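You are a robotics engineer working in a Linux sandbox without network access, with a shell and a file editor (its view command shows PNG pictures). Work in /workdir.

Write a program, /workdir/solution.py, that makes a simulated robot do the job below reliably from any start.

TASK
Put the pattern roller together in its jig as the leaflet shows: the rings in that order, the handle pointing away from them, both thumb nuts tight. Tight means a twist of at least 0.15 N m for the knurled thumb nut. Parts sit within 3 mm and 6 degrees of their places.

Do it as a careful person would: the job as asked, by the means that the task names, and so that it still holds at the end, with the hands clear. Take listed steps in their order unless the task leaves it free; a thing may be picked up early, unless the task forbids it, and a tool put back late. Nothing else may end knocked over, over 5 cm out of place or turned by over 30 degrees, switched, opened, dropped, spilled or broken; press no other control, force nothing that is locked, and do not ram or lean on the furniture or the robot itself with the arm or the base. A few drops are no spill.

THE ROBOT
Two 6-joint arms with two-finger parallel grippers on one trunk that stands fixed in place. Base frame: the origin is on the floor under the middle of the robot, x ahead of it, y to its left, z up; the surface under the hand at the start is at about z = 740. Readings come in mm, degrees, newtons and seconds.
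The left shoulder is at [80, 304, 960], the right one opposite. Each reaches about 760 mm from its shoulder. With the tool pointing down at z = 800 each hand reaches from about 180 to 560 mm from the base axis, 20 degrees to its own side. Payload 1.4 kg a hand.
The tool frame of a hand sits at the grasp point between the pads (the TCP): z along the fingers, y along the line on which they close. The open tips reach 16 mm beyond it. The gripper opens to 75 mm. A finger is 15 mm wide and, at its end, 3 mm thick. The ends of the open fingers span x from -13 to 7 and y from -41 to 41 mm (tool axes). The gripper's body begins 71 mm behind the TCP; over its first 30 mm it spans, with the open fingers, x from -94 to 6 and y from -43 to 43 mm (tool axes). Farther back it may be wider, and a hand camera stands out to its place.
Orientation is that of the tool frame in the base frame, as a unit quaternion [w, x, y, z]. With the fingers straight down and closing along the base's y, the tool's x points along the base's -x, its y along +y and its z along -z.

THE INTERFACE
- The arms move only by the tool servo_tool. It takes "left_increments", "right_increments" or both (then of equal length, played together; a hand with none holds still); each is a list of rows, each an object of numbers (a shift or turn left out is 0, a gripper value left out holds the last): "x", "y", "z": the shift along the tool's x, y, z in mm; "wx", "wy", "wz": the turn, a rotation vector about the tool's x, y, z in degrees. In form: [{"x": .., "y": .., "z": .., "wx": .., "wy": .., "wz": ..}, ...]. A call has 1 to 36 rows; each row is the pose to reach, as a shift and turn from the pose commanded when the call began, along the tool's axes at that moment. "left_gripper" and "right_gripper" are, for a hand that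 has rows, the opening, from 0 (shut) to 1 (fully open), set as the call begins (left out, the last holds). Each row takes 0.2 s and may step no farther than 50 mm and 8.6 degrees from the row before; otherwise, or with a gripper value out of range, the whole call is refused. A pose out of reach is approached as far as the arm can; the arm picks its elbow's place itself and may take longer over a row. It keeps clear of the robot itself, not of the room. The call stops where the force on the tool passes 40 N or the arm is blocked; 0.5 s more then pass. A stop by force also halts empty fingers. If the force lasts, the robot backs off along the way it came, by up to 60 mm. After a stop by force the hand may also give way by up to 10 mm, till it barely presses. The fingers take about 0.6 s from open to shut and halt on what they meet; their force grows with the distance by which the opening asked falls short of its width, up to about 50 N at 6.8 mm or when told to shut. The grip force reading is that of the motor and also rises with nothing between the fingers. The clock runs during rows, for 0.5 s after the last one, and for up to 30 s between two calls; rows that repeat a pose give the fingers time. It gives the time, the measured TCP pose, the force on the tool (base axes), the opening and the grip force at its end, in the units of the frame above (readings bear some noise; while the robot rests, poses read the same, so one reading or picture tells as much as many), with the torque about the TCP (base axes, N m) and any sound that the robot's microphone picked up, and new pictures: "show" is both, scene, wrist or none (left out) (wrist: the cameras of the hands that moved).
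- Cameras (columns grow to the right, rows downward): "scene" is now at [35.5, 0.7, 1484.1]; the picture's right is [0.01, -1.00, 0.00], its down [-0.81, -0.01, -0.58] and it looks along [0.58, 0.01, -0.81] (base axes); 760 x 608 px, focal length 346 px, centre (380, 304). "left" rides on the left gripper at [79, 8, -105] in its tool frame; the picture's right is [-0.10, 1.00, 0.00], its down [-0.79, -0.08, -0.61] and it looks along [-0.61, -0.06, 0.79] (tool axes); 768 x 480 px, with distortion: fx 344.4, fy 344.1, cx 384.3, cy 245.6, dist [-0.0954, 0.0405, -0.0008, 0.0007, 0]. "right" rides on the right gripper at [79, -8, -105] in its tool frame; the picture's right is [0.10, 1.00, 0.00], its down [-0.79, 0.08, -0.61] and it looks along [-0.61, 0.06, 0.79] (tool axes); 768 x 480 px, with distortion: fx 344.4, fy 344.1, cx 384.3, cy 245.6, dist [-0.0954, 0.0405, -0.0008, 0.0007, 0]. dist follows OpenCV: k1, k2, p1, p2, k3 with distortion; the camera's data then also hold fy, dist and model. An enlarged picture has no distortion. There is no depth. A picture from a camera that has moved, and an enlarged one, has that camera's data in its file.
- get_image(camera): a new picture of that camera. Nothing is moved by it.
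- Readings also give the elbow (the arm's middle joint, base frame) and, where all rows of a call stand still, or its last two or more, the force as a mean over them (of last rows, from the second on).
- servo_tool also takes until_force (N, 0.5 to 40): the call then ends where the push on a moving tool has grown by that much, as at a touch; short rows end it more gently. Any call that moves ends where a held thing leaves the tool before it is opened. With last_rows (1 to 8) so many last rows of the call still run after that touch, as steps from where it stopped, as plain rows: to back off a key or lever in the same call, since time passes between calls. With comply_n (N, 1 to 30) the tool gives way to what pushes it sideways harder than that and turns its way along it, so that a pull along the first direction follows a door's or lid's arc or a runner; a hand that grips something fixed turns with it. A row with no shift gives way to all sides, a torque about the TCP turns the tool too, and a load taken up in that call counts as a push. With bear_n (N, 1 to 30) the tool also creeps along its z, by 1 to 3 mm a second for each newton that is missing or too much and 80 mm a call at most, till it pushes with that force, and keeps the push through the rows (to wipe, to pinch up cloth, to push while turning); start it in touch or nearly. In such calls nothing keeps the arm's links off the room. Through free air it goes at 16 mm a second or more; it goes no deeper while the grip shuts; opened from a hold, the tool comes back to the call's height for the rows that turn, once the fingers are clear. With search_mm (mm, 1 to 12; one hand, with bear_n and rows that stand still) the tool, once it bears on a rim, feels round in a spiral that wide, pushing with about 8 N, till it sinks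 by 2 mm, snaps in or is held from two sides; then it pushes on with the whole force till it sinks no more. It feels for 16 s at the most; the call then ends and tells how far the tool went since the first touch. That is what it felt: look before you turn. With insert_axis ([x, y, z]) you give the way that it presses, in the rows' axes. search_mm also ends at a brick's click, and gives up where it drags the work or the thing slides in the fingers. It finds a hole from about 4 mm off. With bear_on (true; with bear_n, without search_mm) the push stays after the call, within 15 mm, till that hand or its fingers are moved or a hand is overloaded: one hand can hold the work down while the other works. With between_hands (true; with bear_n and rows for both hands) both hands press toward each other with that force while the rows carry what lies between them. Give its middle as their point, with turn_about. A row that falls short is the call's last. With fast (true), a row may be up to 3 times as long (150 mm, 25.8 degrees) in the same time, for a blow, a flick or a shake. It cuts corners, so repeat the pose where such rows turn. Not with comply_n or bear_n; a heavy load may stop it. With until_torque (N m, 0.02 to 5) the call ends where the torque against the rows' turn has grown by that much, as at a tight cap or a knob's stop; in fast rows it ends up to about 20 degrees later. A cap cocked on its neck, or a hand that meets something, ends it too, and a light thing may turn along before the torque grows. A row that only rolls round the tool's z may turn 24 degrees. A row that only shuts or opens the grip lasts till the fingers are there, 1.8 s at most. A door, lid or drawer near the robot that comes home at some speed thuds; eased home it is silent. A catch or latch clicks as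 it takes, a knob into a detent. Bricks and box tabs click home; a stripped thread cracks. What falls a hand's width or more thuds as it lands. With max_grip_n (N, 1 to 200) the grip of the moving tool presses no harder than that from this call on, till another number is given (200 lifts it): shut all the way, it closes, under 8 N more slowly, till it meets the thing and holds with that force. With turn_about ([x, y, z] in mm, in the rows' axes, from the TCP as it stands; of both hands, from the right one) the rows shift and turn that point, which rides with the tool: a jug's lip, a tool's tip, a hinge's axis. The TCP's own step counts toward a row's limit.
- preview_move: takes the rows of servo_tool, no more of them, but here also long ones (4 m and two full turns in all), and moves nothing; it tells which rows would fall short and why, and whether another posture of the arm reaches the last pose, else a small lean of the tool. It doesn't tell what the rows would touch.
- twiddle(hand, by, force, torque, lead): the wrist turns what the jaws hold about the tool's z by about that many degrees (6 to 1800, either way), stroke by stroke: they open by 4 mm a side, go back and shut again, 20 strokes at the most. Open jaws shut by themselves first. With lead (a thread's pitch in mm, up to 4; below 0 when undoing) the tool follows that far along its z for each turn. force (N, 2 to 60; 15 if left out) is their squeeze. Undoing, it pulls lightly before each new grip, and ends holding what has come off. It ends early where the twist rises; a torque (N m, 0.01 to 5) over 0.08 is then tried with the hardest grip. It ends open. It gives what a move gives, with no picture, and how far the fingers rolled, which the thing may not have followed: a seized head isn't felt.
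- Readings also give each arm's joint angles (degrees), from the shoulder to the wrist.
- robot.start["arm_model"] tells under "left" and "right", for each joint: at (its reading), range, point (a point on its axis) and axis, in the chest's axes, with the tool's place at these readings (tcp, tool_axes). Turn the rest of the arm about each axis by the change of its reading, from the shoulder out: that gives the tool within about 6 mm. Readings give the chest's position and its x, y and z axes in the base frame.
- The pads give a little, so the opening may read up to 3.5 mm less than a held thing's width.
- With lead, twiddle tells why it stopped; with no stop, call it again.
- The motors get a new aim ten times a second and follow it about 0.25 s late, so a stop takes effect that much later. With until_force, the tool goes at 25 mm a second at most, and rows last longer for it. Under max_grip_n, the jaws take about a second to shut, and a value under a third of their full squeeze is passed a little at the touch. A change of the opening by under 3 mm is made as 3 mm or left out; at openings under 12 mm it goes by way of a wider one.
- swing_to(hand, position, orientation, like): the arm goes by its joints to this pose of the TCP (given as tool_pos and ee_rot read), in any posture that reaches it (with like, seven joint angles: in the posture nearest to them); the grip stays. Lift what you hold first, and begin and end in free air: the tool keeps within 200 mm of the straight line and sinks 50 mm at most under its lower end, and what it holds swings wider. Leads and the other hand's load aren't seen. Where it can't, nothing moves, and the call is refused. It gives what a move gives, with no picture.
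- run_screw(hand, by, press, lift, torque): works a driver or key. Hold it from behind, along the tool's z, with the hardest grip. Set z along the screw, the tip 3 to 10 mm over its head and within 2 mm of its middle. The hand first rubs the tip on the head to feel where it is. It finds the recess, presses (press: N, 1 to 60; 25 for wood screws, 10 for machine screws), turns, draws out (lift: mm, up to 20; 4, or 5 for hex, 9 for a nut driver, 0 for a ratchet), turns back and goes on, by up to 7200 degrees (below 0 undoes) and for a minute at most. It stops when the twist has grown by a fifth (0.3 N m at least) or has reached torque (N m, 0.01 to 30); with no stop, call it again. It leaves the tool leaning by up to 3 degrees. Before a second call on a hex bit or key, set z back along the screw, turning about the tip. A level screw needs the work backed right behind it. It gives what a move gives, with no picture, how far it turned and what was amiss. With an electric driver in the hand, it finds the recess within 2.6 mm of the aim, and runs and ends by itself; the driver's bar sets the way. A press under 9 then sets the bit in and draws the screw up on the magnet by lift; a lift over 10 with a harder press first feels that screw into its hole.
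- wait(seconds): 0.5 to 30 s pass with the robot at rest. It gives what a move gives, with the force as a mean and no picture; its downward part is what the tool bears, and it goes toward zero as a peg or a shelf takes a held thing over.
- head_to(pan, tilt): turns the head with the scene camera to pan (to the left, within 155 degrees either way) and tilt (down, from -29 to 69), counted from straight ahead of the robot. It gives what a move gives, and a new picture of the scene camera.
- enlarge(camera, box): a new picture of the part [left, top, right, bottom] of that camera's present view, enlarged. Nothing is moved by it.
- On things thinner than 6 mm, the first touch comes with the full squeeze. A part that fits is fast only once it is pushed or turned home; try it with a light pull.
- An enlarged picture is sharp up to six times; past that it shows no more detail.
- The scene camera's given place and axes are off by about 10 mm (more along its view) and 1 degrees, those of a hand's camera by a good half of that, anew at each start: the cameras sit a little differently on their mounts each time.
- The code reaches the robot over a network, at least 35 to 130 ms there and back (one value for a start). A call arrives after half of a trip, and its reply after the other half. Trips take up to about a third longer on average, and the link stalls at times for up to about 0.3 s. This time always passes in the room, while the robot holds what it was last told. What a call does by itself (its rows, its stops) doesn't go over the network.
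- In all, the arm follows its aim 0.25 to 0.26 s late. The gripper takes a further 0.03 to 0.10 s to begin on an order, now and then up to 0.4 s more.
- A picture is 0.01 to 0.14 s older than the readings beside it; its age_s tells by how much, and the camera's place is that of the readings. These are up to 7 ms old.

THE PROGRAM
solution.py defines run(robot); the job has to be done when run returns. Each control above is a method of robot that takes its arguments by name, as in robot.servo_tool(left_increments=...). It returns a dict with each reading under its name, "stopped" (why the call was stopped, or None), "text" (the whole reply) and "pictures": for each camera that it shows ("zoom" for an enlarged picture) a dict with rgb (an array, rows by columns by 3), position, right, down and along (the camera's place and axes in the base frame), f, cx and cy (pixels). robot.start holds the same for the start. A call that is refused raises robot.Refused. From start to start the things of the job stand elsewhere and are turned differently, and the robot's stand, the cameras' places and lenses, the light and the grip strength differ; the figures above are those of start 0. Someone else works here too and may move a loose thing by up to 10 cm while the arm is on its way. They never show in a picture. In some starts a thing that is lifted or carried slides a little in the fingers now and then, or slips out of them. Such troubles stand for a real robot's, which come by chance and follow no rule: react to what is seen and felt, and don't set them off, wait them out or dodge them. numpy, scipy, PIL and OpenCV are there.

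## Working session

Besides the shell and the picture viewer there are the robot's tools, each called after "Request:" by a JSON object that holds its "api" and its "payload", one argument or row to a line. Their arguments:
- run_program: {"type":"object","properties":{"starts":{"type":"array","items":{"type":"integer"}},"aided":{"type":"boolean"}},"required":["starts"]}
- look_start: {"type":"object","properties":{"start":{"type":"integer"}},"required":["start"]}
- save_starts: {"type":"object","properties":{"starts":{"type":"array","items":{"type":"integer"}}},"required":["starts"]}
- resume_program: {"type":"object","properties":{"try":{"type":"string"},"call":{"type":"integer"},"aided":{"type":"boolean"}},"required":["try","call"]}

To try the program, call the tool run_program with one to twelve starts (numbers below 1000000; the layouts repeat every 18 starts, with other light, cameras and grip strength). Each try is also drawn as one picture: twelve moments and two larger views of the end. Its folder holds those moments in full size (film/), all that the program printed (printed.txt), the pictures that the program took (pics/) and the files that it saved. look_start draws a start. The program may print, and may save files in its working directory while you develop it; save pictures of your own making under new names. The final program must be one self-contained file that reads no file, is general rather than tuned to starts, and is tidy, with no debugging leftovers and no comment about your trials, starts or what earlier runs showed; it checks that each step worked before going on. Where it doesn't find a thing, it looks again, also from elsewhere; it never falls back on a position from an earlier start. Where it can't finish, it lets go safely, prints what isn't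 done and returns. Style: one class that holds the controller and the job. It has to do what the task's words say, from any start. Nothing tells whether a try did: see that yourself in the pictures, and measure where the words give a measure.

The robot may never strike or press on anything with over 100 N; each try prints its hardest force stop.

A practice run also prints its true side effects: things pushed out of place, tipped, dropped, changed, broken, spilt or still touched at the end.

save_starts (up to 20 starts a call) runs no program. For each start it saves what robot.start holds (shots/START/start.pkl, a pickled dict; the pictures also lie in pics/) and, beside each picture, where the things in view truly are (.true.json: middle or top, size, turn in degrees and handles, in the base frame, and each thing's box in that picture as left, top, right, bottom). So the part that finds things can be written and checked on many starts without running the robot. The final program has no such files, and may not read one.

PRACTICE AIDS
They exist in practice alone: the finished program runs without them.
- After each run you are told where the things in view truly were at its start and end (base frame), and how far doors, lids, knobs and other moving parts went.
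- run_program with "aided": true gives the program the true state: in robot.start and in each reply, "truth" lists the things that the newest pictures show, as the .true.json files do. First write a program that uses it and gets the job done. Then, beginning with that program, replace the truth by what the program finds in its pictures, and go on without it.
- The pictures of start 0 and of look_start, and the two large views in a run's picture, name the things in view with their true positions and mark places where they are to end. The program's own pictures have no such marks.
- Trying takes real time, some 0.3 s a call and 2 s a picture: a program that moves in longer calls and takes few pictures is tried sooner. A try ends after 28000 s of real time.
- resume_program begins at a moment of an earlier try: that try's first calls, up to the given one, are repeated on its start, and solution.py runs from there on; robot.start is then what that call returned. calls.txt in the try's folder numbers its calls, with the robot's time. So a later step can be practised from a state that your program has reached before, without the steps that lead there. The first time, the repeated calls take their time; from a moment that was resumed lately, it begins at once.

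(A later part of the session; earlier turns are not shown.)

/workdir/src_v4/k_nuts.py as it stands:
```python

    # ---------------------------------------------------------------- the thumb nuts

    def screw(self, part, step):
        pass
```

```bash
cd /workdir && cat src/g_plan.py src/h_move.py
```

```text
    # ---------------------------------------------------------------- keeping clear

    @staticmethod
    def stamp(maps, things, rises):
        """Height maps, one for each margin, with the things added: grown sideways by it and upward by the rise."""
        maps = maps.copy()
        for form, pose in things:
            for planes, points in zip(form.planes, form.solids):
                normal = planes[:, :3] @ pose[:3, :3].T
                corners = (carry(pose, points)[:, :2] - FLOOR_PLAN[:, 0, 0]) / CELL
                window = tuple(slice(max(0, int(low) - 22), max(0, int(high) + 22))
                               for low, high in zip(corners.min(0), corners.max(0)))
                spare = normal @ pose[:3, 3] - planes[:, 3] - np.moveaxis(FLOOR_PLAN, 0, -1)[window] @ normal[:, :2].T
                steep = np.where(abs(normal[:, 2]) < 1e-6, 1e-6, normal[:, 2])
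                for plan, margin, rise in zip(maps, MARGINS, rises):
                    bound = (spare + margin * norm(normal[:, :2], axis=1) + rise * abs(steep)) / steep
                    top, bottom = bound[..., steep > 0].min(-1), bound[..., steep < 0].max(-1)
                    plan[window] = np.where(top >= bottom, np.maximum(plan[window], top), plan[window])
        return maps

    def map_room(self, *more):
        rises = np.maximum(MARGINS - 12, 0)
        table = (TABLE + rises[:, None, None] + 0 * FLOOR_PLAN[0]).astype(np.float32)
        things = [(form, EYE) for form in (BOARD, FITTINGS, CLUTTER, *more)]
        self.room = self.stamp(table, things + [(TRUNK, self.base)], rises)

    def relief(self, without=None, seated=None):
        """The height maps of the room as it is, or without a part, or with other parts seated."""
        parts = (self.seated if seated is None else seated) + self.parts
        return self.stamp(self.room, [(FRAME, JIG), *self.placed(parts, without)], MARGINS / 2)

    @staticmethod
    def cloud(opening, load=None):
        """Points on the hand and its load, each with how far it has to stay above things."""
        fingers = [FINGER_CRUST * (1, side, 1) + (0, side * opening / 2, 0) for side in (1, -1)]
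        points = np.vstack([PALM_CRUST, *fingers])
        points = np.c_[points, np.interp(points[:, 2], (-90, 0), (6, .4))]
        if load:
            skin = carry(load.pose, KINDS[load.name].form.skin)
            points = np.vstack([points, np.c_[skin, np.full(len(skin), -1)]])
        return points.astype(np.float32)

    @staticmethod
    def margin(points, maps):
        """For each set of points, the widest of the margins that it keeps; 0 if none."""
        row, column = (np.clip(((points[..., k] - FLOOR_PLAN[k, 0, 0]) / CELL + .5).astype(np.int32), 0,
                               maps.shape[k + 1] - 1) for k in (0, 1))
        kept, (owner, point) = np.full(len(points), MARGINS[-1]), np.nonzero(points[..., 2] < maps[-1][row, column])
        row, column, height = row[owner, point], column[owner, point], points[owner, point, 2]
        for plan, less in zip(maps[::-1], [*MARGINS[-2::-1], 0]):
            kept[owner[height < plan[row, column]]] = less
        return kept

    def leeway(self, arm, angles, cloud, maps):
        """The margins that hand, wrist and forearm keep at these joint readings."""
        tools, kept = (arm.bias @ self.forward(arm, angles)).astype(np.float32), np.zeros(len(angles))
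        for k in range(0, len(tools), 100):
            points = carry(tools[k:k + 100], cloud[:, :3])
            points[..., 2] -= cloud[:, 3]
            kept[k:k + 100] = self.margin(points, maps)
        elbow, wrist, hand = ((self.base @ frame)[:, None, :3, 3] for frame in self.links(arm.side, angles)[2:5])
        spine = np.stack([wrist, (wrist + hand) / 2, .8 * wrist + .2 * elbow, .6 * wrist + .4 * elbow], 1)
        belly = (spine + loop(-36, 26, sides=6)).reshape(len(angles), 24, 3)
        return kept * (self.margin(belly, maps) >= 12)

    def rate(self, arm, stages, cloud, maps):
        """From 0 to 1: how much play joints and hand have at the worst of the stages, for each choice of poses."""
        shape_of, stages = stages[0].shape[:-2], [tools.reshape(-1, 4, 4) for tools in stages]
        key = (stages[0][:, :3] * (100, 100, 100, 2) + .137).round().reshape(-1, 12) @ np.cos(np.arange(12.) ** 2)
        _, first, copies = np.unique(key.round(6), return_index=True, return_inverse=True)
        quality, postures = 1. * (stages[0][first, 2, 2] < .1), np.zeros((len(stages), len(first), 6))
        for angles, tools in zip(postures, stages):
            live = quality > 0
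            angles[live] = self.backward(arm, tools[first[live]])
            spare = np.minimum(angles - LOWEST, HIGHEST - angles).min(1)
            quality = np.minimum(quality, np.sqrt(np.clip((spare - 2) / 22, 0, 1)))
        ease = np.ones(len(first))
        for angles in postures:
            live = quality * ease > 0
            kept = self.leeway(arm, angles[live], cloud, maps)
            ease[live] = np.minimum(ease[live], np.interp(kept, (0, 2, 4, 7, 12), (0, .25, .6, .9, 1)))
        for name, tool in self.shunned:
            if name == arm.name:
                for tools in stages:
                    ease[norm((tools[first] - tool)[:, :3] / (.4, .4, .4, 25), axis=(1, 2)) < 1] *= .3
        return (quality * ease)[copies].reshape(shape_of)

    # ---------------------------------------------------------------- choosing grasps

    @staticmethod
    def grasps(name, pose):
        """Poses of the tool in the frame of a part that lies so, with the fingertips just clear of its support."""
        known = KINDS[name]
        up = pose[2, :3]
        upright = known.round and abs(up[2]) > .7
        up = UP * np.sign(up[2]) if upright else up
        grasps = (known.holds[:, None] @ turn(1, np.arange(0, 360, 5)) @ shift(-PAD)).reshape(-1, 4, 4)
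        grasps = grasps[(grasps[:, :3, 2] @ up < -.55) & (abs(grasps[:, :3, 1] @ up) < .3)]
        heights = known.form.corners @ up
        tips = np.array([(x, side * (known.width / 2 + 8), 16) for x in (-7, 6.5) for side in (1, -1)])
        lift = max(heights.min() + 1.4, heights.max() - 26) - (carry(grasps, tips) @ up).min(1)
        lift = np.maximum(lift, 0)
        return (shift(lift[:, None] * up) @ grasps)[upright | (lift < 7) | (name == 'plate')]

    def rate_picks(self, arm, tools, opening, maps):
        stages = [tools @ shift(0, 0, -back) for back in (0, 14, 30, STANDOFF)] + [shift(0, 0, 25) @ tools]
        quality = self.rate(arm, stages, self.cloud(opening), maps)
        sight = np.vstack([np.linspace(arm.mount[:3, 3] - back * UP, PAD, 40)[:-4] for back in (16, STANDOFF)])
        quality[quality > 0] *= np.interp(self.margin(carry(tools[quality > 0], sight), maps), (0, 2, 7), (.15, .6, 1))
        return quality

    def rate_seats(self, arm, step, grasps, maps):
        """The quality of seating a part held by each of the grasps, for each of its twin poses."""
        known = KINDS[step.name]
        tools = (step.pose @ known.twins)[None] @ grasps[:, None]
        hover = TIP + 8 + known.half - step.pose[2, 3]
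        stages = [shift(0, 0, rise) @ tools for rise in np.linspace(step.drop, hover, 3)]
        stages += [stages[0] @ shift(0, 0, -back) for back in (25, STANDOFF)]
        quality = self.rate(arm, stages, self.cloud(known.width + 8), maps)
        lean = np.degrees(np.arccos(-tools[..., 2, 2].clip(-1, 1))) * np.sign(tools[..., 2, 0] * -1)
        return quality * (1 - .003 * abs(lean - 22)) * (1 - .002 * norm(carry(grasps, PAD[None])[..., :2], axis=-1))

    def pick_options(self, part, maps):
        """The grasps for a loose part and, for each arm, their qualities and the openings they need."""
        grasps, options = self.grasps(part.name, part.pose), []
        for arm in self.arms:
            openings = KINDS[part.name].width + np.array([15, 8])
            quality = np.array([share * self.rate_picks(arm, part.pose @ grasps, opening, maps)
                                for share, opening in zip((1, .7), openings)])
            options.append((arm, quality.max(0), openings[quality.argmax(0)]))
        return grasps, options

    def plan_direct(self, part, step):
        """The best way to take a loose part straight to its seat."""
        maps, plans = self.relief(part), [Record(quality=0.)]
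        grasps, options = self.pick_options(part, maps)
        for arm, quality, openings in options:
            live = np.flatnonzero(quality)
            if len(live):
                both = quality[live] * self.rate_seats(arm, step, grasps[live], maps).max(1)
                k = live[both.argmax()]
                plans.append(Record(quality=both.max(), arm=arm, part=part, grasp=grasps[k], opening=openings[k], spot=None))
        return max(plans, key=lambda plan: plan.quality)

    def free_spots(self, name, attitude, count, maps):
        """Poses on the board, in this attitude and turned at random, that have room around them."""
        form = KINDS[name].form
        height = -carry(attitude, form.corners)[:, 2].min()
        places = self.dice.uniform((-130, -360, height), (130, 360, height), (8 * count, 3))
        spots = shift(places) @ turn(2, self.dice.uniform(0, 360, len(places))) @ attitude
        skin = carry(spots, form.skin)
        inside = (abs(skin[..., :2]) < (135, 365)).all((1, 2))
        return spots[inside & (self.margin(skin * (1, 1, 0) + 3 * UP, maps) >= 12)][:count]

    def plan_relay(self, part, step):
        """The best way to lay a loose part down elsewhere, so that it can be taken to its seat from there."""
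        known = KINDS[part.name]
        now, later = self.relief(part), self.relief(part, STEPS[:step.index])
        grasps, options = self.pick_options(part, now)
        best = Record(quality=0.)
        for attitude in turn(0, [0, 90, 180, 270] if part.name == 'handle' else [0, 180]):
            next_grasps = self.grasps(part.name, attitude)
            onward = [self.rate_seats(arm, step, next_grasps, later).max(1) for arm in self.arms]
            if not np.any(onward) or not any(((attitude @ grasps)[quality > 0, 2, 2] < -.55).any() for _, quality, _ in options):
                continue
            for spot in self.free_spots(part.name, attitude, 120, later):
                plan = Record(quality=0.)
                for arm, quality, openings in options:
                    live = self.dice.permutation(np.flatnonzero(quality > best.quality))[:60]
                    both = quality[live] * self.rate_picks(arm, spot @ grasps[live], known.width + 10, later)
                    if both.max(initial=0) > plan.quality:
                        k = live[both.argmax()]
                        plan = Record(quality=both.max(), arm=arm, part=part, grasp=grasps[k], opening=openings[k], spot=spot)
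                second = 0.
                for arm, quality in zip(self.arms, onward) if plan.quality > best.quality else ():
                    live = self.dice.permutation(np.flatnonzero(quality > best.quality))[:120]
                    both = quality[live] * self.rate_picks(arm, spot @ next_grasps[live], known.width + 15, later)
                    second = max(second, both.max(initial=0))
                plan.quality = min(plan.quality, second)
                best = max(best, plan, key=lambda plan: plan.quality)
                if best.quality > .6:
                    return best
        return best

    # ---------------------------------------------------------------- moving

    def rows(self, arm, angles):
        tools = self.links(arm.side, np.vstack([self.motors(arm) - arm.scatter, angles]))[-1] @ shift(TOOL)
        steps = gap(EYE, inv(tools[0]) @ tools[1:])
        return [dict(zip(('x', 'y', 'z', 'wx', 'wy', 'wz'), map(float, step))) for step in steps]

    def servo(self, arm, rows, **options):
        """Plays the rows. Any stop but a wanted one is a setback."""
        self.state = self.robot.servo_tool(**{arm.name + '_increments': rows}, **options)
        if self.state['stopped']:
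            arm.scatter = np.zeros(6)
        if arm.held and self.width(arm) < KINDS[arm.held.name].width / 2:
            arm.held = None
            raise RuntimeError('it slipped out of the fingers')
        if self.state['stopped'] and not any(name.startswith('until') for name in options):
            raise RuntimeError(self.state['stopped'])

    def width(self, arm):
        return self.state[arm.name + '_gripper_width']

    def grip(self, arm, opening, force=GRIP_FORCE):
        self.servo(arm, [{}], max_grip_n=force, **{arm.name + '_gripper': min(1., float(opening) / 75)})

    def strides(self, arm, path):
        """The lengths and turns of the tool's steps along a path of joint readings."""
        tools = self.links(arm.side, path)[-1] @ shift(TOOL)
        return norm(gap(tools[:-1], tools[1:]).reshape(-1, 2, 3), axis=2).T

    def densify(self, arm, corners):
        legs = [corners[0][None]]
        for one, two in zip(corners, corners[1:]):
            length, angle = self.strides(arm, np.linspace(one, two, 6)).sum(1)
            legs.append(np.linspace(one, two, int(max(length / 8, angle / 2.5)) + 2)[1:])
        return np.vstack(legs)

    def follow(self, arm, path, pace, spin=6.5, pushing=False, **options):
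        """Leads the arm along a path of joint readings, by at most the pace (mm) and spin in a row.

        The arm lands with some scatter. Only what it misses beyond that is made up for in the next move,
        and nothing of what it misses while pushing."""
        length, angle = self.strides(arm, path)
        clock = np.r_[0, np.cumsum(np.maximum(length / pace, angle / spin) + 1e-6)]
        ticks = np.linspace(0, clock[-1], int(clock[-1]) + 2)[1:]
        aims = np.array([np.interp(ticks, clock, joint) for joint in path.T]).T
        link, lead = path[0, 0], -arm.play
        for aim in aims:
            if abs(aim[0] - link) > .04:
                link, lead = aim[0], BACKLASH * np.sign(aim[0] - link)
            aim[0] += lead
        for piece in np.array_split(aims, len(aims) // 30 + 1):
            link = self.angles(arm)[0]
            self.servo(arm, self.rows(arm, np.vstack([piece, piece[-1]])), **options)
            motors = self.motors(arm)
            for motor in *piece[:0 if self.state['stopped'] else -2, 0], motors[0]:
                link = np.clip(link, motor - BACKLASH, motor + BACKLASH)
            arm.play = link - motors[0]
            if self.state['stopped']:
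                return
            arm.doubt += .15 + (.08 * length.sum() + .2 * angle.sum()) ** 2
            gain = 0 if pushing else arm.doubt / (arm.doubt + 1)
            arm.scatter, arm.doubt = (1 - gain) * (motors - piece[-1]), (1 - gain) * arm.doubt

    def joint_path(self, arm, tools):
        """The joint readings that lead from where the hand is through poses of the tool."""
        path = self.backward(arm, np.array([self.tool(arm), *tools]))
        return path - path[0] + self.angles(arm)

    def line(self, arm, tool):
        start = self.tool(arm)
        return self.joint_path(arm, [moved(start, gap(start, tool) * share) for share in np.linspace(0, 1, 13)[1:]])

    def glide(self, arm, tool, pace=10., **options):
        self.follow(arm, self.line(arm, tool), pace, **options)

    def miss(self, arm, tool):
        return norm(gap(self.tool(arm), tool) * (1, 1, 1, .4, .4, .4))

    def reach(self, arm, tool, tolerance=1., pace=10.):
        """Glides to a pose and makes up for what the soft joints fall short by."""
        for _ in range(4):
            if self.miss(arm, tool) > tolerance:
                self.glide(arm, tool, pace)
            if self.miss(arm, tool) > 9:
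                break
        if self.miss(arm, tool) > tolerance + 2.5:
            self.shunned.append((arm.name, tool))
            raise RuntimeError(f"the {arm.name} hand can't get to its place")

    def allowed(self, arm, path):
        """Whether the robot would follow a path of joint readings, keeping clear of its own body."""
        rows = self.rows(arm, path[np.linspace(0, len(path) - 1, 13)[1:].astype(int)])
        return 'fall short' not in self.robot.preview_move(**{arm.name + '_increments': rows})['text']

    def travel(self, arm, goal, anyway=False):
        """Takes the arm to joint readings by the route that keeps clearest of everything. Tells whether it could."""
        maps, cloud = self.relief(), self.cloud(self.width(arm), arm.held)
        ends = np.array([self.angles(arm), goal])
        tools, routes = arm.bias @ self.forward(arm, ends), []
        for trial, level in enumerate([0, 110, 170, 200, 240, 290, *self.dice.uniform(150, 300, 30)]):
            rises = np.maximum(level - tools[:, 2, 3], 0)[:, None]
            vias = ends + self.backward(arm, shift(rises * UP) @ tools) - self.backward(arm, tools)
            vias += self.dice.normal(0, 8, vias.shape) * (trial > 5)
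            vias = np.where(rises > 0, vias.clip(LOWEST + 4, HIGHEST - 4), ends)
            path = self.densify(arm, [ends[0], *vias, goal])
            kept = self.leeway(arm, path, cloud, maps)
            routes.append((np.interp(kept, (0, *MARGINS), (300, 40, 20, 10, 3, 1)).sum(), path, kept))
            if trial >= 5 and min(routes, key=lambda route: route[0])[2][3:].all():
                break
        routes.sort(key=lambda route: route[0])
        for k, (cost, path, kept) in enumerate(routes + routes[:anyway]):
            if k == len(routes) or cost < routes[0][0] + 250 and self.allowed(arm, path):
                roomy = np.convolve(np.pad(kept, 3, 'edge'), np.ones(6) / 6, 'valid')[1:-1]
                self.follow(arm, path, np.interp(roomy, (4, 22), (8, 36)))
                return True
        return False

    def go_to(self, arm, tool, onward):
        """Parks the other arm and takes this one to a pose from which it can glide on to another.

        Tells whether it could; if not, the pose is shunned from now on."""
        for other in self.arms:
            if other is not arm:
                self.park(other)
        if self.travel(arm, self.backward(arm, tool)) and self.allowed(arm, self.line(arm, onward)):
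            self.reach(arm, tool, 3.)
            return True
        self.shunned.append((arm.name, onward))
        return False

    def park(self, arm):
        if abs(self.angles(arm) - PARKED).max() > 6:
            self.travel(arm, PARKED, anyway=True)
```

```bash
cd /workdir && cat src/i_look.py src/k_nuts.py src/y_main.py
```

```text
    # ---------------------------------------------------------------- looking around

    def scene_view(self, pan, tilt):
        self.state = self.robot.head_to(pan=pan, tilt=tilt)
        corners = np.array([(x, y, BOARD_HEIGHT) for x in (200, 780) for y in (-560, 600)])
        return self.mosaic(self.as_view(self.state['pictures']['scene']), corners)

    def survey(self, step=None):
        """Parks the arms and finds the board and the loose parts with the scene camera, also a step's on its rod."""
        for arm in self.arms:
            self.park(arm)
        for pan, tilt in (0, 55), (10, 48), (-10, 62):
            view = self.scene_view(pan, tilt)
            board = self.find_board(view)
            if board is not None:
                break
        else:
            raise RuntimeError('the board is not to be seen')
        view.pose = inv(board) @ view.pose
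        view.rgb *= self.white_gain(view)
        if not any(arm.sights for arm in self.arms):
            self.base = inv(board)
            self.map_room(self.find_leaflet(view))
        earlier, self.parts = self.parts, []
        threaded = step and self.find_on_rod(view, step, self.world()[1:])
        if threaded is not None:
            self.parts.append(Record(name=step.name, pose=threaded))
        for name in KINDS:
            for _, pose in self.detect(view, name, self.missing(name), self.world()[1:]):
                self.parts.append(Record(name=name, pose=pose))
        for part in earlier:
            if self.missing(part.name) and self.colour_share(view, part.name, part.pose, self.world()[1:]) is None:
                self.parts.append(part)

    def missing(self, name):
        return KINDS[name].count - sum(thing.name == name for thing in self.parts + self.seated)

    def viewpoints(self, arm, target, elbows=(55, 130)):
        """Joint readings, well above the work and within a range of the elbow, from which the hand sees the target."""
        postures = self.dice.uniform((-45, -20, elbows[0], 0, 60, -103), (70, 80, elbows[1], 80, 120, 103), (20000, 6))
        tools = self.forward(arm, postures)
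        seen = (inv(tools @ self.mount(arm)) @ (*target, 1))[:, :3]
        fit = (abs(seen[:, :2] / abs(seen[:, 2:]) - (0, -.15)) < (.7, .35)).all(1) & (seen[:, 2] > 0) & (seen[:, 2] < 480)
        floor = np.where(norm(tools[:, :2, 3] - JIG[:2, 3], axis=1) < 120, 195, 110)
        postures = postures[fit & (tools[:, 2, 3] > floor) & (tools[:, 2, 3] < 230) & (tools[:, 2, 2] < -.75)][:400]
        return postures[self.leeway(arm, postures, self.cloud(75), self.relief()) == MARGINS[-1]]

    def learn_arm(self, arm):
        """Looks at the jig from postures far apart, some near full stretch, to learn where the hand truly is."""
        tried = []
        self.grip(arm, 75)
        for wanted, elbows in (4, (55, 130)), (6, (30, 38)):
            postures = self.viewpoints(arm, JIG[:3, 3] + 40 * UP, elbows)
            while len(postures) and len(arm.sights) < wanted and len(tried) < wanted + 6:
                apart = norm((postures[:, None] - (tried or postures.mean(0)[None])) * (3, 1, 1, 1, 1, 1), axis=2).min(1)
                tried.append(postures[apart.argmax() if tried else apart.argmin()])
                if self.travel(arm, tried[-1]) and (arm.fingers or self.sight_fingers(arm)):
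                    self.take_bearings(arm)
            if len(arm.sights) < 3:
                raise RuntimeError(f"the {arm.name} hand can't take its bearings")
        self.park(arm)

    def search(self, name):
        """Looks for a part that the scene camera doesn't show, with the hands' cameras."""
        for x, y in (100, 20), (100, 130), (100, -110), (0, 260), (0, -260), (-100, 0), (130, 340), (130, -340):
            arm = self.arms[y < 50]
            postures = self.viewpoints(arm, (x, y, 0))
            tools = arm.bias @ self.forward(arm, postures[np.argsort(-abs(postures[:, 5]))[:3]])
            if not any(self.go_to(arm, tool, tool) for tool in tools):
                continue
            self.take_bearings(arm)
            view = self.hand_view(arm)
            view.rgb *= self.white_gain(view)
            for _, pose in self.detect(view, name, 1, self.world()[1:] + self.fingers(arm)):
                self.parts.append(Record(name=name, pose=pose))
                return
        raise RuntimeError('it is nowhere to be seen')

    def close_view(self, arm, name, pose, *more):
        corners = carry(pose, KINDS[name].form.corners)
        return self.hand_view(arm, np.vstack([corners - 6, corners + 6, *more]))

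    def measure(self, arm, part):
        """A loose part's pose as seen from close by, and the view."""
        view = self.close_view(arm, part.name, part.pose)
        pose = self.refine(view, part.name, [part.pose], self.world(part)[1:] + self.fingers(arm))
        if pose is None:
            raise RuntimeError('it is not where it was')
        return pose, view

    def inspect(self, arm, part):
        pose, view = self.measure(arm, part)
        part.pose = self.settle(view, part.name, pose, -UP, 2.5)

    def check_hold(self, arm, view=None):
        """Measures how the part sits in the fingers."""
        name, tool = arm.held.name, self.tool(arm)
        view = view or self.close_view(arm, name, tool @ arm.held.pose)
        screens = [(FRAME, JIG), *self.fingers(arm), *self.placed(self.seated)]
        for twists in [0], range(-60, 61, 10):
            guesses = tool @ shift(PAD) @ turn(1, twists) @ shift(-PAD) @ arm.held.pose
            pose = self.refine(view, name, guesses, screens, arm.held.squash)
            if pose is not None:
                arm.held.pose = inv(tool) @ pose
                return
        raise RuntimeError("it doesn't sit in the fingers as it should")

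    def gauge_squash(self, arm, before):
        """Finds how much the grip narrows a rubber ring, which makes it look farther away than just before."""
        held, eye = arm.held, self.mount(arm)[:3, 3]
        view, scale = self.close_view(arm, held.name, self.tool(arm) @ held.pose), 1.
        for _ in range(3):
            self.check_hold(arm, view)
            scale = np.clip(scale * norm(before[:3, 3] - eye) / norm(held.pose[:3, 3] - eye), .94, .99)
            held.squash = EYE - (1 - scale) * np.outer(*[np.r_[held.pose[1, :3], 0]] * 2)

    def sight_rods(self, arm, anchor, view, screens):
        """Corrects a trusted bias of the arm by where the view shows the rods.

        The joints' play is small: what goes beyond it is the frame leaning in its jig, and isn't followed."""
        things = self.fixed()[1:] + self.placed(part for part in self.seated if part.name == 'plate')
        screens = screens + self.fingers(arm) + self.placed(part for part in self.seated if part.name != 'plate')
        slide, pivot = self.seek(view, things, 3, screens)[1], JIG[:3, 3] + (SHOULDER + 10) * UP
        motion, share, _ = self.fit([view], [(form, slide @ pose) for form, pose in things], pivot,
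                                    (1, 1, 1, .25, .25, .25), screens, (8, 5, 3, 2, 2))
        if share > .45:
            error = gap(motion @ slide @ shift(pivot), shift(pivot))
            arm.bias = nudge(error * min(1, 2 / norm(error[:3])), pivot) @ anchor
            view.pose = arm.bias @ inv(anchor) @ view.pose

    def check_aim(self, arm, anchor):
        """Measures the held part and the rods in one close picture."""
        arm.bias = anchor
        view = self.close_view(arm, arm.held.name, self.tool(arm) @ arm.held.pose, ROD_ENDS)
        self.check_hold(arm, view)
        self.sight_rods(arm, anchor, view, self.carried(arm))

    # ---------------------------------------------------------------- the thumb nuts

    @staticmethod
    def around(nut, lean, headings):
        """Poses of the tool with the pads on the knurl of an upright nut."""
        return shift(nut[:3, 3] + 3 * UP) @ turn(2, headings) @ turn(1, 180 - lean) @ shift(.5, 0, -10)

    def plan_strokes(self, part, step):
        """The arm, lean and span of headings with which a nut is best turned."""
        maps, cloud, headings = self.relief(part), self.cloud(NUT_OPENING), np.arange(180, -181, -10)
        plans = []
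        for arm in self.arms:
            for lean in range(5, 56, 5):
                top, bottom = (self.around(pose, lean, headings) for pose in (part.pose, step.pose))
                quality = self.rate(arm, [bottom, top, top @ shift(0, 0, -25)], cloud, maps)
                for count in range(5, 19):
                    worst = np.lib.stride_tricks.sliding_window_view(quality, count).min(1)
                    k = worst.argmax()
                    plans.append(Record(quality=worst[k] * count ** .5 * (1 - abs(lean - 12) / 60), arm=arm, lean=lean,
                                        headings=np.linspace(headings[k], headings[k + count - 1], 4 * count - 3)))
        return max(plans, key=lambda plan: plan.quality)

    def sight_nut(self, arm, part, step):
        """Takes the hand's bearings on the frame and gives the nut's height above its seat."""
        self.take_bearings(arm)
        view = self.close_view(arm, 'nut', part.pose, ROD_ENDS)
        self.sight_rods(arm, arm.bias, view, self.placed(self.parts))
        pose = self.find_on_rod(view, step, self.world(part)[1:] + self.fingers(arm))
        if pose is None:
            raise RuntimeError('it is not to be seen on its stud')
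        part.pose = pose
        return pose[2, 3] - step.pose[2, 3]

    def stroke(self, plan, part, force, spin, **limit):
        """Grips a nut, turns it clockwise, lets go and turns back. Gives how far it turned, and if it met the limit."""
        arm, tools = plan.arm, self.around(part.pose, plan.lean, plan.headings)
        self.reach(arm, tools[0], 1.5, 5.)
        self.grip(arm, 0, force)
        if abs(self.width(arm) - KINDS['nut'].width) > 4:
            self.grip(arm, NUT_OPENING)
            raise RuntimeError('the fingers missed it')
        self.follow(arm, self.joint_path(arm, tools[1:]), 20., spin, **limit)
        stopped, end = bool(self.state['stopped']), (tools[:, :3, 1] @ self.tool(arm)[:3, 1]).argmax()
        self.grip(arm, NUT_OPENING)
        self.follow(arm, self.joint_path(arm, tools[end::-1]), 40., 13., fast=True)
        return plan.headings[0] - plan.headings[end], stopped

    def screw(self, part, step):
        """Runs a nut down its stud, stroke by stroke, till a new stroke meets the full twist at once."""
        for _ in range(6):
            plan = self.plan_strokes(part, step)
            arm, (first, last) = plan.arm, self.around(part.pose, plan.lean, plan.headings[[0, -1]])
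            self.grip(arm, NUT_OPENING)
            if plan.quality and self.go_to(arm, first @ shift(0, 0, -25), last):
                break
        else:
            raise RuntimeError('no hand can turn it')
        height = top = self.sight_nut(arm, part, step)
        unseen = total = 0.
        while total / 360 < top - height + 3:
            if height - (unseen + np.ptp(plan.headings)) / 360 > .9:
                turned, stopped = self.stroke(plan, part, 15, 8.)
            else:
                turned, stopped = self.stroke(plan, part, 40, 4., until_torque=TIGHT)
            unseen, total = unseen + turned, total + max(turned, 60)
            if stopped or unseen > 300:
                height, unseen = self.sight_nut(arm, part, step), 0.
            if stopped and turned < 18 and height < 1.2:
                self.glide(arm, self.tool(arm) @ shift(0, 0, -25))
                return
        raise RuntimeError("it won't go down and get tight")

    # ---------------------------------------------------------------- the job

    def __init__(self, robot):
        self.robot, self.state, self.dice = robot, robot.start, np.random.default_rng(0)
        self.base = shift(-480, 0, -BOARD_HEIGHT)
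        self.parts, self.seated, self.shunned = [], [], []
        self.arms = [self.new_arm('left', -1), self.new_arm('right', 1)]
        self.map_room()

    def prepare(self):
        self.survey()
        for arm in self.arms:
            self.learn_arm(arm)

    def clear_the_way(self):
        """Moves the parts away that the growing roller would shut in."""
        for name in KINDS:
            last = [step for step in STEPS if step.name == name][-1]
            for part in [part for part in self.parts if part.name == name and norm(part.pose[:2, 3] - JIG[:2, 3]) < 220]:
                now, later = (max(quality.max() for _, quality, _ in self.pick_options(part, self.relief(part, seated))[1])
                              for seated in ([], STEPS[:last.index]))
                if later < min(.3, now - .1):
                    plan = self.plan_relay(part, last)
                    if plan.quality > later:
                        self.relay(plan)

    def arrived(self, step):
        """The loose part that has got to the step's seat, if any."""
        for part in self.parts:
            offset = part.pose[:3, 3] - step.pose[:3, 3]
            if part.name == step.name and norm(offset[:2]) < 3 and offset[2] < (9.5 if step.name == 'nut' else 2.5):
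                return part

    def install(self, step):
        for _ in range(4):
            part = self.arrived(step)
            if part:
                if step.name == 'nut':
                    self.screw(part, step)
                self.parts = [other for other in self.parts if other is not part]
                self.seated.append(Record(name=step.name, pose=step.pose))
                return
            self.thread(self.fetch(step), step)
        raise RuntimeError("it won't go home")

    def let_go(self):
        """Frees the hands: a part on its rod is left there, any other is laid on the board."""
        for arm in self.arms:
            if arm.held:
                name, pose = arm.held.name, self.tool(arm) @ arm.held.pose
                if self.on_rod(pose) and pose[2, 3] - KINDS[name].half < STEPS[len(self.seated)].rims[-1] - 5:
                    self.release(arm, KINDS[name].width + 8)
                else:
                    self.lift(arm)
                    attitudes, maps = turn(0, [0, 90, 180, 270] if name == 'handle' else [0, 180]), self.relief()
                    self.lay_down(arm, np.vstack([self.free_spots(name, attitude, 300, maps) for attitude in attitudes]))

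    def persist(self, what, action, step=None):
        """Carries out an action, looking at everything anew after each setback. Tells whether it was done."""
        for attempt in range(3):
            try:
                if attempt:
                    self.let_go()
                    self.survey(step)
                action()
                return True
            except (RuntimeError, self.robot.Refused) as setback:
                print(f'{what}: {setback}')
        return False

    def assemble(self):
        """Takes the leaflet's steps, then tries the first nut again, which the second may have eased."""
        for step in STEPS[len(self.seated):]:
            if not self.persist(f'Step {step.index + 1}, {step.name}', lambda: self.install(step), step):
                return False
        return self.persist('Trying the first nut', lambda: self.screw(self.seated[-2], STEPS[-2]))

    def build(self):
        done = self.persist('Preparing', self.prepare)
        if done:
            self.persist('Making room', self.clear_the_way, STEPS[0])
            done = self.assemble()
        try:
            self.let_go()
            for arm in self.arms:
                self.park(arm)
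        except (RuntimeError, self.robot.Refused) as setback:
            print(f'Clearing the hands: {setback}')
        left = ', '.join(step.name for step in STEPS[len(self.seated):]) or 'the last check of the first nut'
        print('The roller is put together and both nuts are tight.' if done else f'Not done: {left}.')


def run(robot):
    Roller(robot).build()
```

```bash
cd /workdir && cat src/c_vision.py src/e_parts.py
```

```text
class Roller:
    # ---------------------------------------------------------------- fitting shapes to pictures

    @staticmethod
    def project(view, points):
        """Pixels and distances of world points."""
        local = (points - view.pose[:3, 3]) @ view.pose[:3, :3]
        return local[..., :2] / np.maximum(local[..., 2:], 1) * view.f + view.centre, local[..., 2]

    @staticmethod
    def ray(view, pixels):
        flat = (np.asarray(pixels) - view.centre) / view.f
        return np.concatenate([flat, np.ones_like(flat[..., :1])], -1) @ view.pose[:3, :3].T

    def ground(self, view, pixels, height):
        """The points at this height that the pixels show."""
        ray, eye = self.ray(view, pixels), view.pose[:3, 3]
        return eye + ray * ((height - eye[2]) / np.minimum(ray[..., 2:], -1e-3))

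    @staticmethod
    def sample(image, pixels):
        grid = pixels.reshape(-1, pixels.shape[-2], 2).astype(np.float32)
        values = cv2.remap(image, grid, None, cv2.INTER_LINEAR, borderMode=cv2.BORDER_REPLICATE)
        return values.reshape(pixels.shape[:-1] + image.shape[2:])

    @staticmethod
    def hidden(eye, points, things, margin):
        """Which points lie behind the things, grown by the margin, as seen from the eye."""
        covered = np.zeros(len(points), bool)
        for form, pose in things:
            back = inv(pose)
            origin = carry(back, eye[None])[0]
            rays = carry(back, points) - origin
            length = norm(rays, axis=1)
            for planes, ball in zip(form.planes, form.balls):
                middle = ball[:3] - origin
                near = np.flatnonzero(middle @ middle - (rays @ middle / length) ** 2 < (ball[3] + 2) ** 2)
                slope = rays[near] @ planes[:, :3].T
                cross = (margin - planes[:, :3] @ origin - planes[:, 3]) / np.where(abs(slope) < 1e-9, 1e-9, slope)
                enter = np.where(slope < 0, cross, 0).max(1)
                leave = np.where(slope < 0, 1, cross).min(1)
                covered[near[enter < np.minimum(leave, 1)]] = True
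        return covered

    def outline(self, view, things, screens=()):
        """The edges of the things (pairs of shape and pose) that the view shows: points, directions, weights."""
        eye, found = view.pose[:3, 3], []
        for form, pose in things:
            sight = unit(carry(inv(pose), eye[None]) - form.point)
            facing = np.einsum('nkj,nj->nk', form.faces, sight)
            shown = (facing.max(1) > 0) & (form.crease | (facing.min(1) <= 0))
            shown &= ~(form.crease & (facing.min(1) > 0) & (facing.max(1) < .12))
            found.append(np.c_[carry(pose, form.point[shown]), form.along[shown] @ pose[:3, :3].T, form.weight[shown]])
        found = np.vstack(found)
        pixels, distance = self.project(view, found[:, :3])
        found = found[(distance > 20) & (pixels > 4).all(1) & (pixels < np.array(view.rgb.shape[1::-1]) - 5).all(1)]
        found = found[~self.hidden(eye, found[:, :3], things, -.08)]
        found = found[~self.hidden(eye, found[:, :3], screens, .6)]
        return found[:, :3], found[:, 3:6], found[:, 6]

    def across(self, view, points, along):
        """Pixels of edge points, the edges' normals in the picture, and how much they are foreshortened."""
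        pixels, distance = self.project(view, points)
        run = self.project(view, points + .1 * along)[0] - pixels
        return pixels, unit(run)[:, ::-1] * [1, -1], norm(run, axis=1) * 10 * distance / view.f

    @staticmethod
    def grain(view, scale):
        """The direction of the picture's edges as cosine and sine of twice their angle, at a reduced size."""
        if scale not in view.cache:
            small = cv2.resize(view.rgb, None, fx=1 / scale, fy=1 / scale, interpolation=cv2.INTER_AREA)
            small = cv2.GaussianBlur(np.log(small + 15), (0, 0), .7)
            dx, dy = cv2.Sobel(small, -1, 1, 0, scale=1 / 8), cv2.Sobel(small, -1, 0, 1, scale=1 / 8)
            xx, yy, xy = (dx * dx).sum(2), (dy * dy).sum(2), (dx * dy).sum(2)
            field = np.dstack([xx - yy, 2 * xy]) / (xx + yy + .05 ** 2)[..., None]
            view.cache[scale] = cv2.GaussianBlur(field, (0, 0), .6)
        return view.cache[scale]

    def seek(self, view, things, radius, screens=()):
        """Slides the things across the view, by up to the radius, to where the picture has their edges.

        Gives the score and the shift."""
        points, along, weight = self.outline(view, things, screens)
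        if len(points) < 12:
            return 0., EYE
        every = len(points) // 160 + 1
        points, along, weight = points[::every], along[::every], weight[::every]
        pixels, normal, seen = self.across(view, points, along)
        size = self.project(view, points.mean(0))[1] / view.f
        scale = int(np.clip(round(.4 / size), 1, 4))
        span = int(min(radius / size / scale + 1, 90))
        field = self.grain(view, scale)
        pattern = np.c_[normal[:, 0] ** 2 - normal[:, 1] ** 2, 2 * normal.prod(1)] * (weight * seen)[:, None]
        spots = ((pixels + .5) / scale - .5).round().astype(int)
        low, high = spots.min(0), spots.max(0) + 1
        template = np.zeros((*(high - low)[::-1], 2), np.float32)
        np.add.at(template, tuple((spots - low).T[::-1]), pattern / (weight @ seen))
        window = cv2.warpAffine(field, np.c_[np.eye(2), span - low], tuple(map(int, high - low + 2 * span)))
        _, score, _, best = cv2.minMaxLoc(cv2.matchTemplate(window, template, cv2.TM_CCORR))
        return score, shift(view.pose[:3, :2] @ (np.array(best) - span) * scale * size)

    def align(self, view, things, slack, screens):
        """Searches widely for the motion of the things, about the eye, that lays them on the picture's edges."""
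        points, along, weight = self.outline(view, things, screens)
        if len(points) < 12:
            return EYE
        eye, chance = view.pose[:3, 3], weight * self.across(view, points, along)[2]
        chosen = self.dice.choice(len(points), 240, p=chance / chance.sum())
        points, normal = points[chosen], self.across(view, points[chosen], along[chosen])[1]
        pattern = np.c_[normal[:, 0] ** 2 - normal[:, 1] ** 2, 2 * normal.prod(1)]
        best = np.zeros((1, 6))
        for scale, spread in ((8, 1), (8, .4), (6, .25), (4, .15), (4, .08), (3, .05)):
            steps = best[self.dice.integers(len(best), size=3000)] + self.dice.normal(size=(3000, 6)) * slack * spread
            spin = Rotation.from_rotvec(steps[:, 3:], degrees=True).as_matrix()
            pixels = self.project(view, (points - eye) @ spin.transpose(0, 2, 1) + eye + steps[:, None, :3])[0]
            field = cv2.copyMakeBorder(self.grain(view, scale), 1, 1, 1, 1, cv2.BORDER_CONSTANT)
            score = (self.sample(field, (pixels + .5) / scale + .5) * pattern).sum(2).mean(1)
            best = steps[np.argsort(.003 * np.square(steps / slack).sum(1) - score)[:25]]
        return nudge(best[0], eye)

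    def edges(self, view, pixels, normal, reach):
        """Offsets along the normals to the clearest edge within reach, and how clear it is (0 to 1)."""
        offsets = np.arange(-reach - 2, reach + 2.1, .5 if reach < 5 else 1.)
        line = pixels[:, None] + normal[:, None] * offsets[:, None]
        side = normal[:, None, ::-1] * [1, -1]
        colour = sum(self.sample(view.rgb, line + k * side) for k in (-1.5, 0, 1.5)) / 3
        lag = 2 if reach < 5 else 1
        slope = norm(colour[:, 2 * lag:] - colour[:, :-2 * lag], axis=2)
        offsets, rows = offsets[lag:-lag], np.arange(len(pixels))
        peaks = (slope[:, 1:-1] >= slope[:, :-2]) & (slope[:, 1:-1] > slope[:, 2:])
        clear = slope / (slope + .12 * colour[:, lag:-lag].mean(2) + 4)
        best = (clear[:, 1:-1] * peaks * np.exp(-.5 * (offsets[1:-1] / reach) ** 2)).argmax(1) + 1
        before, top, after = slope[rows, best - 1], slope[rows, best], slope[rows, best + 1]
        between = np.clip((after - before) / (2 * (2 * top - before - after) + 1e-6), -.5, .5)
        strength = np.clip((clear[rows, best] - .2) / .35, 0, 1) * peaks[rows, best - 1]
        return offsets[best] + between * (offsets[1] - offsets[0]), strength

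    def fit(self, views, things, pivot, slack, screens=(), reaches=(8, 5, 3, 2, 2)):
        """Moves the things, as one body, onto their edges in the views.

        Slack is how far the six freedoms about the pivot may be off. Gives the motion, the share of the
        outline that was found and the information matrix."""
        step, prior = np.zeros(6), np.diag(1 / np.square(slack))
        information, share = np.zeros((6, 6)), 0.
        for reach in reaches:
            motion = nudge(step, pivot)
            placed = [(form, motion @ pose) for form, pose in things]
            rows = []
            for view in views:
                points, along, weight = self.outline(view, placed, screens)
                if len(points) < 8:
                    continue
                pixels, normal, seen = self.across(view, points, along)
                offset, strength = self.edges(view, pixels, normal, reach)
                distance = self.project(view, points)[1]
                pull = np.c_[normal, -(normal * (pixels - view.centre)).sum(1) / view.f] @ view.pose[:3, :3].T
                pull *= (view.f / distance)[:, None]
                twist = np.radians(np.cross(points - pivot - step[:3], pull))
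                blur = np.hypot(.35, .04 * view.f / distance)
                rows.append(np.c_[pull, twist, offset, strength, weight * seen, blur])
            if not rows:
                return EYE, 0., information
            rows = np.vstack(rows)
            slopes, (offset, strength, weight, blur) = rows[:, :6], rows[:, 6:].T
            change = np.zeros(6)
            for width in np.geomspace(reach, max(.5, reach / 4), 5):
                miss = offset - slopes @ change
                trust = strength * weight * min(.2, 60 / weight.sum()) / blur ** 2 / (1 + (miss / width) ** 2) ** 2
                information = slopes.T @ (slopes * trust[:, None])
                change = np.linalg.solve(information + prior, slopes.T @ (trust * offset) - prior @ step)
            step = step + change
            share = (strength * (abs(offset - slopes @ change) < 2.5 * blur)) @ weight / weight.sum()
        return nudge(step, pivot), share, information

    # ---------------------------------------------------------------- finding the parts

    @staticmethod
    def coloured(rgb, colour):
        """Which pixels of a white-balanced picture have the colour."""
        red, green, blue = np.moveaxis(np.log(rgb + 8), -1, 0)
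        warm, cold, light = red - green, blue - green, np.log((rgb.max(-1) + 8) / 136)
        glare = (abs(warm) < .06) & (light > .15)
        return {
            'teal': lambda: warm < -.45,
            'pink': lambda: (warm > .5) & (cold > .27 * warm + .04),
            'red': lambda: (warm > .5) & (cold > -.3) & (cold < .27 * warm + .04),
            'yellow': lambda: (abs(warm - .25) < .32) & (cold < -.6),
            'brass': lambda: (abs(warm - .25) < .32) & ((cold < -.45) | (light > .62) & (cold < -.12) | glare),
            'white': lambda: (abs(warm - .04) < .16) & (cold > -.09) & (light > .17),
            'black': lambda: (abs(warm) < .3) & (abs(cold) < .3) & (light < -.8),
            'wood': lambda: (warm > .17) & (warm < .5) & (cold < -.2) & (cold > -.6),
        }[colour]()

    def stencil(self, view, things, grow=0):
        """The pixels that the things cover."""
        mask = np.zeros(view.rgb.shape[:2], np.uint8)
        for form, pose in things:
            for points in form.solids:
                pixels, distance = self.project(view, carry(pose, points))
                if distance.min() > 10:
                    hull = cv2.convexHull(pixels.round().astype(np.int32))
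                    cv2.fillConvexPoly(mask, hull, 1)
                    if grow:
                        cv2.polylines(mask, [hull], True, 1, 2 * grow)
        return mask > 0

    def colour_share(self, view, name, pose, screens):
        """How much more of the part's colour its place in the picture has than the surround; None if unseen."""
        known = KINDS[name]
        pixels, distance = self.project(view, carry(pose, known.form.corners))
        rim = int(6 * view.f / max(distance.min(), 60)) + 1
        low, high = (bound.clip(0, view.rgb.shape[1::-1]).astype(int)
                     for bound in (pixels.min(0) - rim, pixels.max(0) + rim))
        if distance.min() < 20 or (high <= low).any():
            return None
        crop = Record(rgb=view.rgb[low[1]:high[1], low[0]:high[0]], pose=view.pose, f=view.f, centre=view.centre - low)
        eye, covered = view.pose[:3, 3], self.stencil(crop, [(known.form, pose)])
        skin = carry(pose, known.form.skin[::3])
        nearer = [thing for thing in screens if self.hidden(eye, skin, [thing], -.5).any()]
        inside = covered & ~self.stencil(crop, nearer)
        if inside.sum() < .4 * cv2.contourArea(cv2.convexHull(pixels.astype(np.float32))):
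            return None
        match = self.coloured(crop.rgb, known.colour)
        surround = match[~covered & ~self.stencil(crop, screens)]
        return match[inside].mean() - (surround.mean() if surround.size and name != 'handle' else 0)

    @staticmethod
    def clearance(form, pose):
        """How far a part is from what it could lie on; below zero if sunk in."""
        skin = carry(pose, form.skin)
        return min(depth(support, skin).min() for support in (BENCH, BOARD, FITTINGS))

    def hole_on_top(self, view, pose):
        """Whether the top of the handle's head is dark in its middle."""
        across = np.cross(UP, pose[:3, 0])
        spots = np.array([[pose[:3, 3] + 12 * UP + size * (i * pose[:3, 0] + j * across)
                           for i in (-1, 1) for j in (-1, 1)] for size in (1.5, 7.5)])
        middle, rim = np.median(self.sample(view.rgb, self.project(view, spots)[0]).sum(-1), axis=1)
        return middle < .72 * rim

    def settle(self, view, name, pose, way, play):
        """Lays a measured part onto the first support along a way, within the play; level if nearly so."""
        if name == 'handle' and self.hole_on_top(view, pose) != (abs(pose[2, 2]) > .7):
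            pose = pose @ turn(0, 90)
        axis = abs(pose[2, :3]).argmax()
        lean = np.cross(pose[:3, axis] * np.sign(pose[2, axis]), UP)
        if KINDS[name].round and axis != 2:
            lean = unit(np.cross(UP, pose[:3, 2])) * pose[2, 2]
        if norm(lean) < (.14 if KINDS[name].width < 25 else .07):
            pose = moved(pose, np.r_[0, 0, 0, np.degrees(lean)])
        steps = np.linspace(-play, play, 61)
        room = np.array([self.clearance(KINDS[name].form, shift(way * step) @ pose) for step in steps])
        for k in np.flatnonzero((room[:-1] > 0) & (room[1:] <= 0))[:1]:
            pose = shift(way * (steps[k] + (steps[1] - steps[0]) * room[k] / (room[k] - room[k + 1]))) @ pose
        return pose

    def identify(self, view, name, pixel, screens):
        """The part's best pose around a pixel, and how well it agrees with the picture (0 to 1)."""
        known = KINDS[name]
        middle = (known.form.corners.min(0) + known.form.corners.max(0)) / 2
        radius = max(14, .4 * np.ptp(known.form.corners[:, 0]))

        def guess(attitude):
            height = -carry(attitude, known.form.corners)[:, 2].min()
            place = self.ground(view, pixel, height)
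            if (abs(place[:2]) > (150, 380)).any():
                place = self.ground(view, pixel, height + TABLE)
            pose = shift(place) @ attitude @ shift(-middle)
            score, slide = self.seek(view, [(known.form, pose)], radius, screens)
            return score, slide @ pose

        best = (0., None)
        for attitudes in (known.rests, known.leans):
            for score, pose in sorted(map(guess, attitudes), key=lambda found: -found[0])[:3]:
                if score < .3:
                    break
                pose = self.fit([view], [(known.form, pose)], pose[:3, 3], (8, 8, 8, 5, 5, 8), screens,
                                reaches=(4, 3, 2, 2))[0] @ pose
                score = self.seek(view, [(known.form, pose)], 0, screens)[0]
                score *= min(1, (self.colour_share(view, name, pose, screens) or 0) / .35)
                if score > best[0] + .015:
                    best = score, pose
            if best[0] > .85:
                break
        if best[1] is None:
            return best
        return best[0], self.settle(view, name, best[1], unit(best[1][:3, 3] - view.pose[:3, 3]), 30)

    def detect(self, view, name, wanted, screens):
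        """Up to so many poses of this kind of part on the table, apart from the screens."""
        known = KINDS[name]
        x, y = np.mgrid[-215:235:2, -590:591:2]
        pixels, distance = self.project(view, np.dstack([x, y, np.full(x.shape, 8.)]))
        shown = (distance > 0) & (pixels > 0).all(-1) & (pixels < view.rgb.shape[1::-1]).all(-1)
        free = self.sample(self.stencil(view, screens, 2).astype(np.float32), pixels) < .5
        plan = (self.coloured(self.sample(view.rgb, pixels), known.colour) & shown & free).astype(np.float32)
        spread = known.width / 6
        ground = cv2.blur(plan, (61, 61) if name == 'handle' else (41, 41))
        plan = cv2.GaussianBlur(plan, (0, 0), spread) - 1.5 * ground
        found = []
        for _ in range(wanted + 10):
            spot = np.unravel_index(plan.argmax(), plan.shape)
            if plan[spot] < .1 or sum(score > .68 for score, _ in found) == wanted:
                break
            score, pose = self.identify(view, name, pixels[spot], screens)
            plan[np.hypot(x - x[spot], y - y[spot]) < known.width * .6 + 10] = 0
            if score > .6 and all(norm(pose[:3, 3] - other[:3, 3]) > 12 for _, other in found):
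                found.append((score, pose))
        return sorted(found, key=lambda item: -item[0])[:wanted]

    def refine(self, view, name, guesses, screens, squash=EYE):
        """The part's pose in a close view, found from the best of the guesses; None if it isn't there."""
        form = KINDS[name].form
        tries = [(*self.seek(view, [(form, pose @ squash)], 9, screens), pose) for pose in guesses]
        _, slide, pose = max(tries, key=lambda found: found[0])
        pose = slide @ pose
        motion, share, _ = self.fit([view], [(form, pose @ squash)], pose[:3, 3], (4, 4, 4, 8, 8, 8), screens,
                                    (14, 10, 6, 4, 3, 2))
        spin = gap(EYE, inv(pose) @ motion @ pose)[5] * KINDS[name].round
        return motion @ pose @ turn(2, -spin) if share > .5 else None

    def find_on_rod(self, view, step, screens):
        """The pose of a step's part if the view shows it anywhere on its rod, else None."""
        known, seat = KINDS[step.name], step.pose[2, 3]
        rises = np.arange(0, step.rims[-1] + known.half + 2 - seat, 1.5)
        poses = [shift(rise * UP) @ step.pose for rise in rises]
        if step.name == 'handle':
            poses += [poses[-1] @ shift(0, 0, rise) @ turn(1, droop) for rise in (0, 2) for droop in (5, 10, 15)]
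        scores = np.array([self.seek(view, [(known.form, pose)], 1.5, screens)[0] for pose in poses])
        best = 0., None
        for k in np.argsort(-scores)[:4]:
            if scores[k] > max(.5, .8 * scores.max()):
                motion, share, _ = self.fit([view], [(known.form, poses[k])], poses[k][:3, 3], (.2, .2, 2, .1, .1, .1), screens)
                best = max(best, (share, motion @ poses[k]), key=lambda found: found[0])
        return best[1]
```

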